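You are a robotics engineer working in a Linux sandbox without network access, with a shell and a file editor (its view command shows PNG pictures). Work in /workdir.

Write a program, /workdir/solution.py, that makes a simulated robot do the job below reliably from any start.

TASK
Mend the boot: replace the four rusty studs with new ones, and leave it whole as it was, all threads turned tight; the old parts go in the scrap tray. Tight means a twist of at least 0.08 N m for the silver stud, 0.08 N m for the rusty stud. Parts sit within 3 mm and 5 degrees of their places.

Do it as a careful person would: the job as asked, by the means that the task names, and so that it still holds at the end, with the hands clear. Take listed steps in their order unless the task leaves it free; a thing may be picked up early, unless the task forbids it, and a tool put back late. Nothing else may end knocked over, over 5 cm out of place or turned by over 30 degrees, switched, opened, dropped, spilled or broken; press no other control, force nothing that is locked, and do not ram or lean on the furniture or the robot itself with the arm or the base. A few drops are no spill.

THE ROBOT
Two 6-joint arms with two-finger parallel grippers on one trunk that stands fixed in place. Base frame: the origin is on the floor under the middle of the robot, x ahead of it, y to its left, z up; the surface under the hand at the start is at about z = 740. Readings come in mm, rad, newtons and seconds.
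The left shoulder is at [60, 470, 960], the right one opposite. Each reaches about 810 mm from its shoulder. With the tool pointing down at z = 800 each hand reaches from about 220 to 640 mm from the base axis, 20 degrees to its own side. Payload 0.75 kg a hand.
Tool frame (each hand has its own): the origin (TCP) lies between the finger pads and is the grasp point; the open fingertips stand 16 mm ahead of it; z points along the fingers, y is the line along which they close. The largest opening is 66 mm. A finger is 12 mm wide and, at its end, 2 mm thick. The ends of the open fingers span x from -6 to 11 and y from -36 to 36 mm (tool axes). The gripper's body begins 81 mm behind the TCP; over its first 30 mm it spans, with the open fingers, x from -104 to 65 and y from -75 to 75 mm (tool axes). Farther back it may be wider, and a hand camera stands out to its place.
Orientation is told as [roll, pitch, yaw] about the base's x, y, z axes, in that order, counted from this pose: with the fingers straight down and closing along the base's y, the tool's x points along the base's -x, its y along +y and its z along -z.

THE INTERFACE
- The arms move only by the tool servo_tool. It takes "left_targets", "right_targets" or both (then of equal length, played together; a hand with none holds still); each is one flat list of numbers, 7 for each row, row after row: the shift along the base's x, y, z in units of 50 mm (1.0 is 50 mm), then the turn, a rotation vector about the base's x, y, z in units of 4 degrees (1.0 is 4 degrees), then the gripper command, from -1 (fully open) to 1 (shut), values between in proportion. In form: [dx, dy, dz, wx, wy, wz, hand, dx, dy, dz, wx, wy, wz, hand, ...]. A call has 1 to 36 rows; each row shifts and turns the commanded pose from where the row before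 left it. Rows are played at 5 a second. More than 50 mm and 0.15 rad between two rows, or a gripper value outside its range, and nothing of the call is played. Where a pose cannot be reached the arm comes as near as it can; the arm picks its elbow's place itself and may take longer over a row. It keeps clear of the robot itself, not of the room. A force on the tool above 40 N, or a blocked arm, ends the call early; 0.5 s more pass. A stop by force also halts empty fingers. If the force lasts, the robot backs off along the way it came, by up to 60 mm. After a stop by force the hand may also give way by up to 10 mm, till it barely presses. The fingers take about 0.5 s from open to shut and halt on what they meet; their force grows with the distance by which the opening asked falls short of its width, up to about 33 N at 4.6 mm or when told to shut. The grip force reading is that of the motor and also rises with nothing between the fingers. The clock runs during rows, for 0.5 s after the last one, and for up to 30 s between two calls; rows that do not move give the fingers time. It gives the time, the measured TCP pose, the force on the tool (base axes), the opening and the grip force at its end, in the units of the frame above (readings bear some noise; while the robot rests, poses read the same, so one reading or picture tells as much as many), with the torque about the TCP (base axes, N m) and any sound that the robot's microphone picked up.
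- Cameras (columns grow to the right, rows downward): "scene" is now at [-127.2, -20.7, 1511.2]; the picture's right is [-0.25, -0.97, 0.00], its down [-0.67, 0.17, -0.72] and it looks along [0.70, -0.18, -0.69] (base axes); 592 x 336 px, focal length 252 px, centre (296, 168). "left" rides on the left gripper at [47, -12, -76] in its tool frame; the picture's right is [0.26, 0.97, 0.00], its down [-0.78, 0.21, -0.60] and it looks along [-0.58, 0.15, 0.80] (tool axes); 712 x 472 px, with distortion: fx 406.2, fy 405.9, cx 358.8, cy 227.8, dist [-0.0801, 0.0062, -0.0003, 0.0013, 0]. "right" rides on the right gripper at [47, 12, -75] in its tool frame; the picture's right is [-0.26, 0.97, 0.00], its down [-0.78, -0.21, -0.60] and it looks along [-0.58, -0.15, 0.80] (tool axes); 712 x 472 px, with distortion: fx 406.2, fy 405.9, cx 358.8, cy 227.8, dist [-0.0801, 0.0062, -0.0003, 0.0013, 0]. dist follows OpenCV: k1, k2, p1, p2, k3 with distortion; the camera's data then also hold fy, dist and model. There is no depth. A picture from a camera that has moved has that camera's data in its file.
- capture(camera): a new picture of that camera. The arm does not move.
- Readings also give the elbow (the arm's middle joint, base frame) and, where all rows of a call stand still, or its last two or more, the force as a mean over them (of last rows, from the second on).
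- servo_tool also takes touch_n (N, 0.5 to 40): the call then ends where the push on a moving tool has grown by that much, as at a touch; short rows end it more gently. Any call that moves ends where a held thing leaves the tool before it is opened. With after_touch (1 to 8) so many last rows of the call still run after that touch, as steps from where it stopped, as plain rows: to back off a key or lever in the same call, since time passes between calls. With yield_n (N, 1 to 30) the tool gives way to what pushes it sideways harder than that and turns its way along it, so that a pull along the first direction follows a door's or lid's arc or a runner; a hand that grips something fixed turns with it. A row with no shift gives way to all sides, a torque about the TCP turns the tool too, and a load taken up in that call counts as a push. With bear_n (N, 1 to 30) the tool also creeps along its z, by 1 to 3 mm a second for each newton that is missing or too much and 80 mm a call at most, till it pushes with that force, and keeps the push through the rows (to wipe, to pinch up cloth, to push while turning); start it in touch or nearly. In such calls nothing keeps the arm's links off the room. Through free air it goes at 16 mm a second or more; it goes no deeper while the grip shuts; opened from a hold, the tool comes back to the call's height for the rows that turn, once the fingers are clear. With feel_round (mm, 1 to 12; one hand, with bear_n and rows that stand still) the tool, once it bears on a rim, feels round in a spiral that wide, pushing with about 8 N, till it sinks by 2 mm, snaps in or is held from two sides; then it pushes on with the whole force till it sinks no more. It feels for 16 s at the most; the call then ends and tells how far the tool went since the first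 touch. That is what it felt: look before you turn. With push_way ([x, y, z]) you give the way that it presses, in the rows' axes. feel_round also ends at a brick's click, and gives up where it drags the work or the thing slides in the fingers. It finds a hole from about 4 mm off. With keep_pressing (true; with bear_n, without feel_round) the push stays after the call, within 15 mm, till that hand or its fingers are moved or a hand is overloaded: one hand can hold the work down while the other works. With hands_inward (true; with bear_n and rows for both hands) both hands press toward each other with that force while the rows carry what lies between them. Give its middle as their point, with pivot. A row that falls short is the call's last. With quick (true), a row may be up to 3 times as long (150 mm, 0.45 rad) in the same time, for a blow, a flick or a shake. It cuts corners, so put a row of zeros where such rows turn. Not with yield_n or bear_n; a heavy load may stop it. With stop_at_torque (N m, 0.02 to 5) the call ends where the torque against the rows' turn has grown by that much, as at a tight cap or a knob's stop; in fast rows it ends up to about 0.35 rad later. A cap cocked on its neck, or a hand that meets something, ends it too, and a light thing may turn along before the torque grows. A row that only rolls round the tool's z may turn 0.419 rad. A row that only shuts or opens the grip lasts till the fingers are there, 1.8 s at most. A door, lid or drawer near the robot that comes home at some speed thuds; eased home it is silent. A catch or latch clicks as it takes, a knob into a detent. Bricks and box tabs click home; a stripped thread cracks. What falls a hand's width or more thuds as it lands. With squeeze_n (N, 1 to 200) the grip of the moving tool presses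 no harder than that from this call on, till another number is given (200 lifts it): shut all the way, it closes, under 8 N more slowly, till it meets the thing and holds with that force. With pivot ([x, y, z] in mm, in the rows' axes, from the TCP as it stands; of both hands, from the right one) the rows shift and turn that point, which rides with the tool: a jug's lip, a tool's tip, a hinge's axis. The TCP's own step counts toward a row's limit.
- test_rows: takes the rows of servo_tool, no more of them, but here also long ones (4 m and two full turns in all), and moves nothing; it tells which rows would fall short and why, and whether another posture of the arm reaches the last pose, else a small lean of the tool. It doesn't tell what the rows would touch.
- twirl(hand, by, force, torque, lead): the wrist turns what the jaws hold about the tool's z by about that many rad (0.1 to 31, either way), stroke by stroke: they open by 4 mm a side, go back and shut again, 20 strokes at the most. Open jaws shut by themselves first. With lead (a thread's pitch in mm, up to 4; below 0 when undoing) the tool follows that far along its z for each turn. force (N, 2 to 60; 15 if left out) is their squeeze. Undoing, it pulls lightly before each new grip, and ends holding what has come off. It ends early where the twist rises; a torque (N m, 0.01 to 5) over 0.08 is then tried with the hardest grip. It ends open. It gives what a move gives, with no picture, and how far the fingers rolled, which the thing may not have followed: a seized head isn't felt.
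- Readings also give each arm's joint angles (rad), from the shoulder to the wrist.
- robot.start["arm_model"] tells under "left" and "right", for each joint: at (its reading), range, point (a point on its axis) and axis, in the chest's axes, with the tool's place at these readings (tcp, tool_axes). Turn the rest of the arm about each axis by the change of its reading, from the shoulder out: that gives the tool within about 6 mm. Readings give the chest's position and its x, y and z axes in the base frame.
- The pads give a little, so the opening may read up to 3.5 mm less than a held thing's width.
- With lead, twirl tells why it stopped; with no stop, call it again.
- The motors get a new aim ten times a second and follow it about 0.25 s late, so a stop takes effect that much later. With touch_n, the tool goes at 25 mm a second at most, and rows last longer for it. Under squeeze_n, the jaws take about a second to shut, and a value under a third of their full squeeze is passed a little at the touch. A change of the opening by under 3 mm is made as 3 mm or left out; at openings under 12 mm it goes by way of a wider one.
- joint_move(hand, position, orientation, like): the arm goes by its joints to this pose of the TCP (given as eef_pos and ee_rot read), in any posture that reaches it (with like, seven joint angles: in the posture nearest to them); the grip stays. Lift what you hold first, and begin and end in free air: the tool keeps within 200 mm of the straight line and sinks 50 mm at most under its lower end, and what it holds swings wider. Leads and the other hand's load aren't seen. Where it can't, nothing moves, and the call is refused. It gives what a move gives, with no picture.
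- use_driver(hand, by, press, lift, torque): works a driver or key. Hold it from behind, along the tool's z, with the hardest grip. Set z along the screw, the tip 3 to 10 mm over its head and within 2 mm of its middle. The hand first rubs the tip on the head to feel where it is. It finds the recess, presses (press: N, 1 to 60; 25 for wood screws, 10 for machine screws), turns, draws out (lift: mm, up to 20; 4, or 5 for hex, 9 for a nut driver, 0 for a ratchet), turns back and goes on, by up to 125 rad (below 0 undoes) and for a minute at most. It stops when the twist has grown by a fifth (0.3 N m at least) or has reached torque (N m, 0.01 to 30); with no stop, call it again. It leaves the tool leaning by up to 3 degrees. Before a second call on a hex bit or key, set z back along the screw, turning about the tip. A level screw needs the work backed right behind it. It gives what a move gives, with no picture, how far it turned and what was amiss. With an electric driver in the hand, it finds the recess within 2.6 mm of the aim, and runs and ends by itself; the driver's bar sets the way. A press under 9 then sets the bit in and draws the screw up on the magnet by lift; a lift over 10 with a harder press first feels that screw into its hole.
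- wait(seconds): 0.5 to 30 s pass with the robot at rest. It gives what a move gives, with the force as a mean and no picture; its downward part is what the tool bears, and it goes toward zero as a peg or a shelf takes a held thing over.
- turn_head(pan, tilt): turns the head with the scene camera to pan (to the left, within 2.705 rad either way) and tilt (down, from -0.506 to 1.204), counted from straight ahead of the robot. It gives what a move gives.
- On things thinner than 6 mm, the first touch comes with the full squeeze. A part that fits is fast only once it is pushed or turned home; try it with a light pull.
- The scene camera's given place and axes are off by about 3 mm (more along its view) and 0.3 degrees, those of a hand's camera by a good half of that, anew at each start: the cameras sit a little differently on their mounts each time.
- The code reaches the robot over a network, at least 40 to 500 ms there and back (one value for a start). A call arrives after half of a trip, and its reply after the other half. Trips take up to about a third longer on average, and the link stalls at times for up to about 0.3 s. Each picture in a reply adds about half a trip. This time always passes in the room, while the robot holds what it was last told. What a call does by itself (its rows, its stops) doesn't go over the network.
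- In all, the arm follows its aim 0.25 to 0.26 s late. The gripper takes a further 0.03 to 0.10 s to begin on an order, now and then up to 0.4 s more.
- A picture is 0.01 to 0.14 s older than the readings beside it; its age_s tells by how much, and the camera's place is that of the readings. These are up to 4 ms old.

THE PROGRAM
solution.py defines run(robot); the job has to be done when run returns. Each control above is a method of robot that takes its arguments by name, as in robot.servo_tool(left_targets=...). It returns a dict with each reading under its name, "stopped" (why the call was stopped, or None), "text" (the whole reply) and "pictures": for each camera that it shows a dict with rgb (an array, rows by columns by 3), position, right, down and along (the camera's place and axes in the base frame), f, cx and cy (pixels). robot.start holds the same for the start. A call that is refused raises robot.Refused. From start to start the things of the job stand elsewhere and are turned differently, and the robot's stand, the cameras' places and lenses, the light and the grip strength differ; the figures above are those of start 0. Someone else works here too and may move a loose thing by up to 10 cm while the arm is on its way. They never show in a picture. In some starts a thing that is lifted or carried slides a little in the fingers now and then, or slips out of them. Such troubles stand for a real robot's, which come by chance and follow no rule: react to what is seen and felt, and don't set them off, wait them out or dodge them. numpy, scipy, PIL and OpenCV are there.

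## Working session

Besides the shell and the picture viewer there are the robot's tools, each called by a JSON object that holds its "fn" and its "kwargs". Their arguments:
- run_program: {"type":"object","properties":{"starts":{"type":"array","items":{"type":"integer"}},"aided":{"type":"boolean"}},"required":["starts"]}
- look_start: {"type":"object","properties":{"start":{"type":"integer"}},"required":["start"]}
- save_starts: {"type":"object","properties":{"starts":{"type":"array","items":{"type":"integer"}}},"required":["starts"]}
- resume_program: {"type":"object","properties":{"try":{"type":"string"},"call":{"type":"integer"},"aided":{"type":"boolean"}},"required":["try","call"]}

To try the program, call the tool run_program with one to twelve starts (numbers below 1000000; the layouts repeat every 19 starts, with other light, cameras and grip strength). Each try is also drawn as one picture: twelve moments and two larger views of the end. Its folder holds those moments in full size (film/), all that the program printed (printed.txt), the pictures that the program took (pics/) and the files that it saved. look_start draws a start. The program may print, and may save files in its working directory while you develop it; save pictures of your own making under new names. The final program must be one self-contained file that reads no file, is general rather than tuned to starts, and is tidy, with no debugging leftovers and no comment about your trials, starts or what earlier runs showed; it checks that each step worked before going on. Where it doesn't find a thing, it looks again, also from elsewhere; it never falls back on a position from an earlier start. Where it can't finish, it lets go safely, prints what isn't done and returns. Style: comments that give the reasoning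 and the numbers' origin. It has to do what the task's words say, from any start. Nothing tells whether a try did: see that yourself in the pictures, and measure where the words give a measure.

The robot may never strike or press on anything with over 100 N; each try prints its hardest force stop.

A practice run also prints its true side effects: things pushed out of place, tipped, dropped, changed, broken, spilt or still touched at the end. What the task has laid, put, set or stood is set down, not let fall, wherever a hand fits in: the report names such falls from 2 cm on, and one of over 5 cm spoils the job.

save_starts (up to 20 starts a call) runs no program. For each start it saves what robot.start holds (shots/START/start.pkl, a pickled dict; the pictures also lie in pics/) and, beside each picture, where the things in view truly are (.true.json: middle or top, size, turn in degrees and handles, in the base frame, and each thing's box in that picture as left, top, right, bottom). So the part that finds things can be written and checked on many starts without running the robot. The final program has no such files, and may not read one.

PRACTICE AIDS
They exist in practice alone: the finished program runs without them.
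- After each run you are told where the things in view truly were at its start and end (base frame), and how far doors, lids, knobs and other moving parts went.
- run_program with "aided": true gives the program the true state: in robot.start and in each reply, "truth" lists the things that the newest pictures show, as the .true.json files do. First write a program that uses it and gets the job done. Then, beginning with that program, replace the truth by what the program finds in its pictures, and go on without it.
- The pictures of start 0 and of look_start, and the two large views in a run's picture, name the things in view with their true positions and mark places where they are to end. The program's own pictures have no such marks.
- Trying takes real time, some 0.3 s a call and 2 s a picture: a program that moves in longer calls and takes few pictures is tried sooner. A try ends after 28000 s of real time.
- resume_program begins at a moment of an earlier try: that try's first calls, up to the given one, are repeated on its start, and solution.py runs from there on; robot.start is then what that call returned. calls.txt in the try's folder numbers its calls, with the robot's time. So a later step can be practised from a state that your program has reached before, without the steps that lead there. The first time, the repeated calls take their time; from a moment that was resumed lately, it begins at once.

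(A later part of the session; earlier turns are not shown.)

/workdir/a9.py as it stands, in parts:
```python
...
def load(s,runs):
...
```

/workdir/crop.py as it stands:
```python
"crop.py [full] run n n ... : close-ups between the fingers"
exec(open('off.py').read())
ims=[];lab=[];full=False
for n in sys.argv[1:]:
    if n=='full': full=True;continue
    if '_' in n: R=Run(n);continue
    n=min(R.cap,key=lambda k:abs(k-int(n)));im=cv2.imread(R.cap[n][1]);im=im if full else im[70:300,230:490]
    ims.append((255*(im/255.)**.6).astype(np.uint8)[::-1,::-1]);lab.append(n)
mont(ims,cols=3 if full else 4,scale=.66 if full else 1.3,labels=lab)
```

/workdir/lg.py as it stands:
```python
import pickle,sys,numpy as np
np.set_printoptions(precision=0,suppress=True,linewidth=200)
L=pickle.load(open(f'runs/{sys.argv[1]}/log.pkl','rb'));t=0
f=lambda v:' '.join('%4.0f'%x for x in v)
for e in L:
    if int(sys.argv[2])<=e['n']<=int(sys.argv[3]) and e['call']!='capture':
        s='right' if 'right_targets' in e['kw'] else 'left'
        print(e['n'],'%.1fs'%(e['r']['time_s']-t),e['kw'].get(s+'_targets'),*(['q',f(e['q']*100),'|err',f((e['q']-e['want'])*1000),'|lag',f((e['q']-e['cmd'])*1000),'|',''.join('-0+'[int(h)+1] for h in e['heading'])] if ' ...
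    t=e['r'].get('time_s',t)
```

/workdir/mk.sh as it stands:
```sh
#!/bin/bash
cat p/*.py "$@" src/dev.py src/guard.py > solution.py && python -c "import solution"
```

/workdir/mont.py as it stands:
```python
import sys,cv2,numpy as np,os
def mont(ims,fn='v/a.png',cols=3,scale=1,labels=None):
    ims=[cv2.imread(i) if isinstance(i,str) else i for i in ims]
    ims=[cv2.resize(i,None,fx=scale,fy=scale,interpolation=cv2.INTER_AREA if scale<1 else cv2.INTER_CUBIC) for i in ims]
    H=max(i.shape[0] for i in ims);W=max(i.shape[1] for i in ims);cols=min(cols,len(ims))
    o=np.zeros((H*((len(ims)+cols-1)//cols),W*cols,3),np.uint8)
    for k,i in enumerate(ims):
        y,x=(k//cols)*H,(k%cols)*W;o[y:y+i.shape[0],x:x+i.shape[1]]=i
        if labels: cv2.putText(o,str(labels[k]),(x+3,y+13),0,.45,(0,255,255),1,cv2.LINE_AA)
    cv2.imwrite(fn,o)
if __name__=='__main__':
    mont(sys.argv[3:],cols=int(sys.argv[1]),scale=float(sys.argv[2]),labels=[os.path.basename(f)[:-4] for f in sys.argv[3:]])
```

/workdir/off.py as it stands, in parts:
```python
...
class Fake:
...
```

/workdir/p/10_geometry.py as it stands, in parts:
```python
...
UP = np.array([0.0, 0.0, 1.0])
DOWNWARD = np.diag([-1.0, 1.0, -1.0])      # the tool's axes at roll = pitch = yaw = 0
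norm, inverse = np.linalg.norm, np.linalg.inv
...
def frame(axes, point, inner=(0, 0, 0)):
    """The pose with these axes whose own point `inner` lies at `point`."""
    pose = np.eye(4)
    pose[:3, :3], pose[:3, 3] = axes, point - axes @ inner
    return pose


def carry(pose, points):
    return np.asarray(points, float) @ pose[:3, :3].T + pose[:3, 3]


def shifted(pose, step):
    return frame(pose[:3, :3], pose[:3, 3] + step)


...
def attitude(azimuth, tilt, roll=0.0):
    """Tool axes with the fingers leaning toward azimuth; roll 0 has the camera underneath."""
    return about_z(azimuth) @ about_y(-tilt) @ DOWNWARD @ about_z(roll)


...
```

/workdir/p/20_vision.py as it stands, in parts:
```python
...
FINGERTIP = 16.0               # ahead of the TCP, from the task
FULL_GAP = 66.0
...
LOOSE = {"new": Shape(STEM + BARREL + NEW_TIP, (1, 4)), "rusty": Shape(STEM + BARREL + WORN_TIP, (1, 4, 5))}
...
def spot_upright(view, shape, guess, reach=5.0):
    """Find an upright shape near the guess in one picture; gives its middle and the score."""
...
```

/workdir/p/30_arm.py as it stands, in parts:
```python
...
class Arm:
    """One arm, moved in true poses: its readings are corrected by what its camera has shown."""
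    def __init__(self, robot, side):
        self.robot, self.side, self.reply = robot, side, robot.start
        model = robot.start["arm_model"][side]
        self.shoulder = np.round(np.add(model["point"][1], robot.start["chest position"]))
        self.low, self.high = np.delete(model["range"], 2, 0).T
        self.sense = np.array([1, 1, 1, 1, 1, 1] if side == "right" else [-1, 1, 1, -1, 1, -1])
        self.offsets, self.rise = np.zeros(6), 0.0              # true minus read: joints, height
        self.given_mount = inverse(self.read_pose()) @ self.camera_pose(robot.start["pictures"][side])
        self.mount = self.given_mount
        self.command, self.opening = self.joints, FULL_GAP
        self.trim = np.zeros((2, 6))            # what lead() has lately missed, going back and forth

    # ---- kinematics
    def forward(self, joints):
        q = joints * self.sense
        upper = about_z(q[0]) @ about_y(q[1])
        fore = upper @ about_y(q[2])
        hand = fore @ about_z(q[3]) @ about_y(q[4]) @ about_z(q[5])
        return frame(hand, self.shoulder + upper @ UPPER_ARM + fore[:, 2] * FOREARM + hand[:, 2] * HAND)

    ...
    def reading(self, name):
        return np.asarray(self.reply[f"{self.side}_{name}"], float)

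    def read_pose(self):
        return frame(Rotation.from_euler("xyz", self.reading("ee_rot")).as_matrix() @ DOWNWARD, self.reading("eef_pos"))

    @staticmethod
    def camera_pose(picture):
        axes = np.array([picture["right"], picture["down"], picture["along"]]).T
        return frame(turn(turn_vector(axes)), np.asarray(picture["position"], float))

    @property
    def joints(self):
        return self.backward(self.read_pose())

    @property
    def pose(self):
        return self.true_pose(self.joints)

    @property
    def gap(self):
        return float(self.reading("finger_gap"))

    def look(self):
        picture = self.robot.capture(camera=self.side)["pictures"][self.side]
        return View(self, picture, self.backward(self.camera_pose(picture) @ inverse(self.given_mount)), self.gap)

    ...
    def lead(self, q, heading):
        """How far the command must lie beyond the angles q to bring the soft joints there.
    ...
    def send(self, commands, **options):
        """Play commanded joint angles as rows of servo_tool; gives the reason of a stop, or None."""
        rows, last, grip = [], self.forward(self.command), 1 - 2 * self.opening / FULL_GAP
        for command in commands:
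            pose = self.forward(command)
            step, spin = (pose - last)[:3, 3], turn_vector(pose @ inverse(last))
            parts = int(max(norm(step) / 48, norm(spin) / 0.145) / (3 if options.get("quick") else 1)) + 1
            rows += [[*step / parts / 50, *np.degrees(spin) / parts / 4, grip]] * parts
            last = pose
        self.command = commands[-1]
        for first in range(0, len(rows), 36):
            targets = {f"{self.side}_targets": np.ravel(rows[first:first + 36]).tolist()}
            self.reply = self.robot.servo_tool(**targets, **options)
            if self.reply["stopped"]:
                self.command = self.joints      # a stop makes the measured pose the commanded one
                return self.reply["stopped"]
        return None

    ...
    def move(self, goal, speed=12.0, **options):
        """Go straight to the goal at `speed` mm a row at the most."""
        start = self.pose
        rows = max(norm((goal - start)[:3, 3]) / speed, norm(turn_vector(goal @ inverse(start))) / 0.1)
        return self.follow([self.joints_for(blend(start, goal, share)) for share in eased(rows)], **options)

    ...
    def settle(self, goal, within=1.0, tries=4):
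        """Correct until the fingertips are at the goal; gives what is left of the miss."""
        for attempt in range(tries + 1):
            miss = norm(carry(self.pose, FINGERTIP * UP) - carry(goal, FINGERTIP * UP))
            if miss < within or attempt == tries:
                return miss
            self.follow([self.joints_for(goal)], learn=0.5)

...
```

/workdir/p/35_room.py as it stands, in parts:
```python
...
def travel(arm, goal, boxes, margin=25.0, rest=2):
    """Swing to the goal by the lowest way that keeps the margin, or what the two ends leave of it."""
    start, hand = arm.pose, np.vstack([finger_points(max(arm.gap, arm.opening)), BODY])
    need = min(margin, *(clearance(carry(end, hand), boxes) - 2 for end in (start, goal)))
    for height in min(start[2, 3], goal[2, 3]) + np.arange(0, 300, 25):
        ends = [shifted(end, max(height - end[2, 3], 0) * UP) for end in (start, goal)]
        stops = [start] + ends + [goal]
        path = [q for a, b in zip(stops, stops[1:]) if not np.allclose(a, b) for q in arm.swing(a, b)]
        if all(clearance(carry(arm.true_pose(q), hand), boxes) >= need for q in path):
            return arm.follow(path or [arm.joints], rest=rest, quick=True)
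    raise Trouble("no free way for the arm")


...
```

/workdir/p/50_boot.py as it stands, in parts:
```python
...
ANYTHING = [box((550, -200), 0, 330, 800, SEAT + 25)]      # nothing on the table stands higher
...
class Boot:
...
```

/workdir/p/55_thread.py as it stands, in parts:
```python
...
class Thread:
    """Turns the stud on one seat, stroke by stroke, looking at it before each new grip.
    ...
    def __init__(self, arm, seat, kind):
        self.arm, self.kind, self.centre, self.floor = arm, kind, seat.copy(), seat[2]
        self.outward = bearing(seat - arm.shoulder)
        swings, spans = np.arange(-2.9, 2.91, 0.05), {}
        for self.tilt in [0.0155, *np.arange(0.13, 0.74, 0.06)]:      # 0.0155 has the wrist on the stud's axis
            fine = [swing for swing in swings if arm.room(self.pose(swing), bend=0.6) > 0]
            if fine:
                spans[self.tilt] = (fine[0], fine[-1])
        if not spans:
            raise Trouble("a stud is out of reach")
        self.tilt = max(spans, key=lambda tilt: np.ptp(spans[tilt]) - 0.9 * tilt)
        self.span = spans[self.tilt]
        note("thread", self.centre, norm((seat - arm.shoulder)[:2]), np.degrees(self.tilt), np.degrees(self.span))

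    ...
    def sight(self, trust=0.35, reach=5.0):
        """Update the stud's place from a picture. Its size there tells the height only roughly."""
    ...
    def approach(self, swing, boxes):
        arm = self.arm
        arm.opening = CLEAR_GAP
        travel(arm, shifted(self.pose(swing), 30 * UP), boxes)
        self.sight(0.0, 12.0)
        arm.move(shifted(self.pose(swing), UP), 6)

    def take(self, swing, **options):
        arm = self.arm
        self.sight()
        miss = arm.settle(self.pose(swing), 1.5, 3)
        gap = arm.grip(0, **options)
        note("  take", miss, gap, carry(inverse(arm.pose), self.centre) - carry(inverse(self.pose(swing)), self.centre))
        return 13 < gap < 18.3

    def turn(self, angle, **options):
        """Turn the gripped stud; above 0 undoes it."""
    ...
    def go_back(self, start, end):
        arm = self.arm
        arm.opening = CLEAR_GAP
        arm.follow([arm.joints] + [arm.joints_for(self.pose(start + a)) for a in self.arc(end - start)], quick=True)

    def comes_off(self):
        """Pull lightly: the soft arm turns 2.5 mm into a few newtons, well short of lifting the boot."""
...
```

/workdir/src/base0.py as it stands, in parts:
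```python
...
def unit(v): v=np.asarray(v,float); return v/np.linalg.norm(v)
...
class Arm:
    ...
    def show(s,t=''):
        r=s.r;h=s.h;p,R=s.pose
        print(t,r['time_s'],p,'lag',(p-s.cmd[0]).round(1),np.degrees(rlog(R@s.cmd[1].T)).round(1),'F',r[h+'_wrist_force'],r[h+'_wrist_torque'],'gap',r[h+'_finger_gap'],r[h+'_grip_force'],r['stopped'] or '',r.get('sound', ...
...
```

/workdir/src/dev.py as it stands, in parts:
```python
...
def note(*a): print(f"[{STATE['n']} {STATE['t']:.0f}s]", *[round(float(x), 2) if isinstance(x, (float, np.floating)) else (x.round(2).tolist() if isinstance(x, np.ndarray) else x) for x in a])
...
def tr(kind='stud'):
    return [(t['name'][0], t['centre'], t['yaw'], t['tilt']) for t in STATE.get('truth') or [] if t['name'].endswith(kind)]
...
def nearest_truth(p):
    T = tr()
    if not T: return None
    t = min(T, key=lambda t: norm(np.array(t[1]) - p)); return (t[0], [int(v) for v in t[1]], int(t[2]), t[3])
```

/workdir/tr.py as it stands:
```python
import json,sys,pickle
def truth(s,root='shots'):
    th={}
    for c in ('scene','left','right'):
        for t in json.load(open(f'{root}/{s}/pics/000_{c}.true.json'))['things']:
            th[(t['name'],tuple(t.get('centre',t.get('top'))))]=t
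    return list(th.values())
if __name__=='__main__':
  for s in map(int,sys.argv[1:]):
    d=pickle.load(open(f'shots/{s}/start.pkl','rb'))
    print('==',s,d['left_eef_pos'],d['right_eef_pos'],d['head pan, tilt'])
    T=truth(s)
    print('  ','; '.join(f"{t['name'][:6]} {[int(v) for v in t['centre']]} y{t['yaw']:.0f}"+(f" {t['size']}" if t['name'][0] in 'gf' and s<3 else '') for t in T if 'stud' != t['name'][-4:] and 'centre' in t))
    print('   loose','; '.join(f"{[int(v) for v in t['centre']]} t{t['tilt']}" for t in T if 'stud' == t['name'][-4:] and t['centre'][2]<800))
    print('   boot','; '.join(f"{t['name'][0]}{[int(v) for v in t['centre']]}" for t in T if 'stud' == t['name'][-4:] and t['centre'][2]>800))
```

```bash
cd /workdir; cat > b8.py <<'E'
exec(open('off.py').read())
A=Arm(Fake(0),'right')
def felt(r):
    p=np.array(r['right_eef_pos'])-A.shoulder;F=np.array(r['right_wrist_force']);M=np.cross(p/1000,F)+r['right_wrist_torque'];d=norm(p[:2])/1000
    return M@np.cross(unit(p*[1,1,0]),UP)/d, M[2]/d
for run,ns in(('013_start16',list(range(136,177))),('013_start7',list(range(118,157))),('013_start12',list(range(52,72)))):
    L=pickle.load(open(f'runs/{run}/log.pkl','rb'))
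    print(run,' '.join(f"{e['n']}:{'-0+'[int(e['heading'][1])+1] if 'q' in e else 'g'}{'f' if e.get('free') else ''} %.1f/%.1f |"%felt(e['r']) for e in L if e['n'] in ns and e['call']!='capture'))
    X=np.array([[e['heading'][1],e['heading'][0],*felt(e['r'])] for e in L if e.get('free') and e['side']=='right' and e['n']<130 and e['steps']>4])
    for h in(-1,1): print('   ',h,X[X[:,0]==h,2].mean().round(2),X[X[:,0]==h,2].std().round(2),'waist',X[X[:,1]==h,3].mean().round(2),X[X[:,1]==h,3].std().round(2))
E
python b8.py 2>&1 | grep -v -i warn; python lg.py 013_start16 136 176
```

```text
013_start16 136:+f -0.5/-2.1 | 138:0f 1.5/-0.6 | 139:0f -0.5/-2.1 | 140:-f -0.3/1.7 | 141:g -0.1/-0.4 | 142:+ -0.7/2.4 | 143:- -3.1/-1.4 | 144:g 0.9/0.5 | 145:+f -0.4/-2.2 | 147:g -0.2/-0.9 | 148:+ -1.0/1.3 | 149:- -3.6/-1.2 | 150:g -7.7/2.0 | 151:+f 0.6/-1.9 | 153:g 7.2/2.2 | 154:+ -0.5/2.7 | 155:- -1.5/-1.5 | 156:+ 1.6/-0.9 | 158:-f -2.9/-0.6 | 160:-f -0.6/-1.4 | 162:+f -0.8/0.5 | 163:+f -0.7/0.4 | 164:+f 0.1/0.8 | 165:+f 0.3/0.8 | 166:0f 0.9/-0.0 | 168:+ 5.9/-2.7 | 169:+ 1.3/1.2 | 170:+ -0.6/0.9 | 171:+ 1.2/1.1 | 173:+ -0.1/-1.8 | 175:- -1.0/1.2 | 176:- -1.1/2.0 |
    -1 -0.34 0.17 waist 0.13 0.17
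    1 -0.46 0.71 waist -1.4 0.83
013_start7 118:+f -1.7/-1.8 | 120:+f 0.8/-0.6 | 121:-f -1.2/1.4 | 122:g 1.4/1.3 | 123:+ 0.0/3.7 | 124:- -14.9/4.1 | 125:- -8.8/-2.5 | 126:g 1.2/-3.6 | 127:+f -0.3/-2.0 | 129:-f -0.0/2.2 | 130:+f -0.9/-1.1 | 131:0f -0.7/-1.0 | 132:g -0.8/-3.7 | 133:+ -0.0/2.0 | 134:- -14.7/4.7 | 135:- -13.3/2.7 | 137:-f -18.1/5.8 | 139:-f -16.8/2.7 | 141:-f -14.2/1.9 | 142:-f -13.3/0.6 | 143:-f -10.7/-3.4 | 144:-f -3.6/-10.2 | 145:-f -12.5/-4.5 | 147:- -4.1/-10.4 | 148:- -11.3/-4.6 | 149:- -5.0/-8.8 | 150:- -6.9/-8.5 | 152:+ -1.5/-5.9 | 154:- -12.1/-2.8 | 155:- -11.9/-2.4 | 156:g 0.2/2.7 |
    -1 0.71 0.74 waist -0.25 0.73
    1 -1.01 1.01 waist -1.72 0.75
013_start12 52:-f -0.5/-0.6 | 53:g 0.8/0.8 | 54:0 0.7/0.3 | 55:- -6.8/-0.8 | 56:g -8.9/-2.2 | 57:+f -0.1/0.4 | 59:-f 0.2/0.1 | 60:g 0.2/0.3 | 61:0 -1.5/0.3 | 62:- -8.4/-0.9 | 63:g -8.4/-1.3 | 64:+f -0.7/0.4 | 66:+f -0.7/-0.1 | 67:g 3.5/0.2 | 68:0 -0.4/-0.6 | 69:- -12.5/-1.1 | 70:g -13.0/-1.4 | 71:0f -0.4/-6.4 |
    -1 -0.82 1.14 waist 0.14 0.92
    1 -0.24 1.27 waist -0.87 2.03
136 4.1s 14 q   50   90   88  -70   92  113 |err    1    0   -2    6    1   -5 |lag    0    4    5   -3   14   -2 | ++--++
138 1.4s 2 q   50   90   89  -70   93  114 |err   -0   -1   11   -1    2    1 |lag   -0    3   -3   -8   16    3 | 00+-0+
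139 1.1s 2 q   50   90   87  -70   93  113 |err    0    4   -9    3    4   -3 |lag    0    7   -3   -5   29    0 | 00-0-0
140 1.0s 2 q   50   90   87  -70   92  113 |err   -0    0   -9    7    1   -8 |lag    0   41  -17   -0   28   -8 | 0-+--0
141 1.1s 1 grip
142 3.1s 12 q   19   92   83   64   98 -112 |err    0  -11   26   15  -26    1 |lag    5   -7   28   -7  -13    1 | -+-++-
143 1.1s 2 q   19   92   84   64   97 -112 |err   -0   -0   11    8  -12   -6 |lag    5   41   13  -11    1   -4 | 0---++
144 0.8s 1 grip
145 3.7s 14 q   50   90   87  -70   93  113 |err   -1    3   -4    2    3   -5 |lag   -1    7   -2   -2   17   -3 | ++--++
147 1.4s 1 grip
148 3.0s 12 q   19   92   85   64   96 -113 |err   -0  -12   29   21  -24   -8 |lag    4   -7   30   -1  -10   -7 | -+-++-
149 1.1s 2 q   19   92   85   64   96 -113 |err   -0    1    8    7   -8   -3 |lag    4   43    8  -11    6   -3 | 0---++
150 0.9s 1 grip
151 3.6s 14 q   50   90   87  -70   93  113 |err   -1    1   -0    1    1   -0 |lag   -1    6    0   -2   16    0 | ++--++
153 1.4s 1 grip
154 3.2s 12 q   19   92   85   63   96 -112 |err   -1  -10   20   15  -18    5 |lag    4   -5   20   -7   -3    6 | -+-++-
155 1.0s 2 q   19   91   85   64   95 -111 |err   -3   -8    2   11  -12    3 |lag    1   33    3   -6    2    3 | 0---++
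156 1.1s 2 q   19   91   85   64   95 -111 |err   -4   -5    4   15  -14   -2 |lag   -4    0    4   -3    1   -2 | ++--++
158 2.5s 8 q   19   89   82   64   98 -107 |err    0   -5    7   17  -17    3 |lag   -4   37    8   -1   -2    3 | 0---++
160 2.4s 7 q   16   82   95   68   93 -114 |err   -3  -10   23   23  -35   -3 |lag    2   28   10    0   -8   -3 | --++--
162 2.5s 8 q   18   87   92   67   93 -114 |err   -4  -14   22   15    2    1 |lag   -4   -8   25    2   -6    2 | ++--0+
163 1.1s 2 q   18   88   90   67   94 -114 |err   -3   -2    4    9    4   -2 |lag   -5   -2   12    2   -1    0 | ++--00
164 1.0s 2 q   18   88   90   66   91 -113 |err   -1   -3    5    3  -22    4 |lag   -4   -4   16    0    1    4 | ++---0
165 1.1s 2 q   19   88   90   66   91 -113 |err    1   -1    2   -0  -18    4 |lag   -3   -4   15   -1   -8    3 | 0+--+-
166 1.1s 2 q   19   88   90   66   92 -114 |err    0    1   -0    4  -14   -3 |lag   -3   -2   14    3  -11   -2 | 00-0+-
168 2.3s 7 q   18   88   92   67   92 -115 |err   -1   -5   20    4   -9   -4 |lag   -5   -8   13    7  -13   -4 | 0++0+-
169 1.7s 5 q   19   89   91   66   92 -114 |err    1   -3    7   -6   -2    7 |lag   -4   -6   21    1   -6    3 | 0+-0+0
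170 1.8s 5 q   19   89   91   68   90 -115 |err    0   -3    4   16  -13    2 |lag   -4   -6   18   -2    2    1 | 0+-+--
171 1.9s 6 q   19   89   91   67   92 -116 |err   -0   -2   -1    4    2    0 |lag   -4   -5   13    3   -3   -0 | 0+--+-
173 3.3s 12 q   53   91   88  -79   95  122 |err    6    7  -10  -20   17   -1 |lag    2    4    4   -6   12    1 | ++--++
175 1.3s 2 q   53   91   85  -78   98  121 |err    1    6  -26   -1   26   -6 |lag    2   41  -12   -2   22   -7 | 0--++-
176 1.1s 2 q   53   91   87  -79   97  121 |err   -1    4   -5   -5    7    4 |lag    2   40  -12   -6   21   -3 | 0-++-0
```

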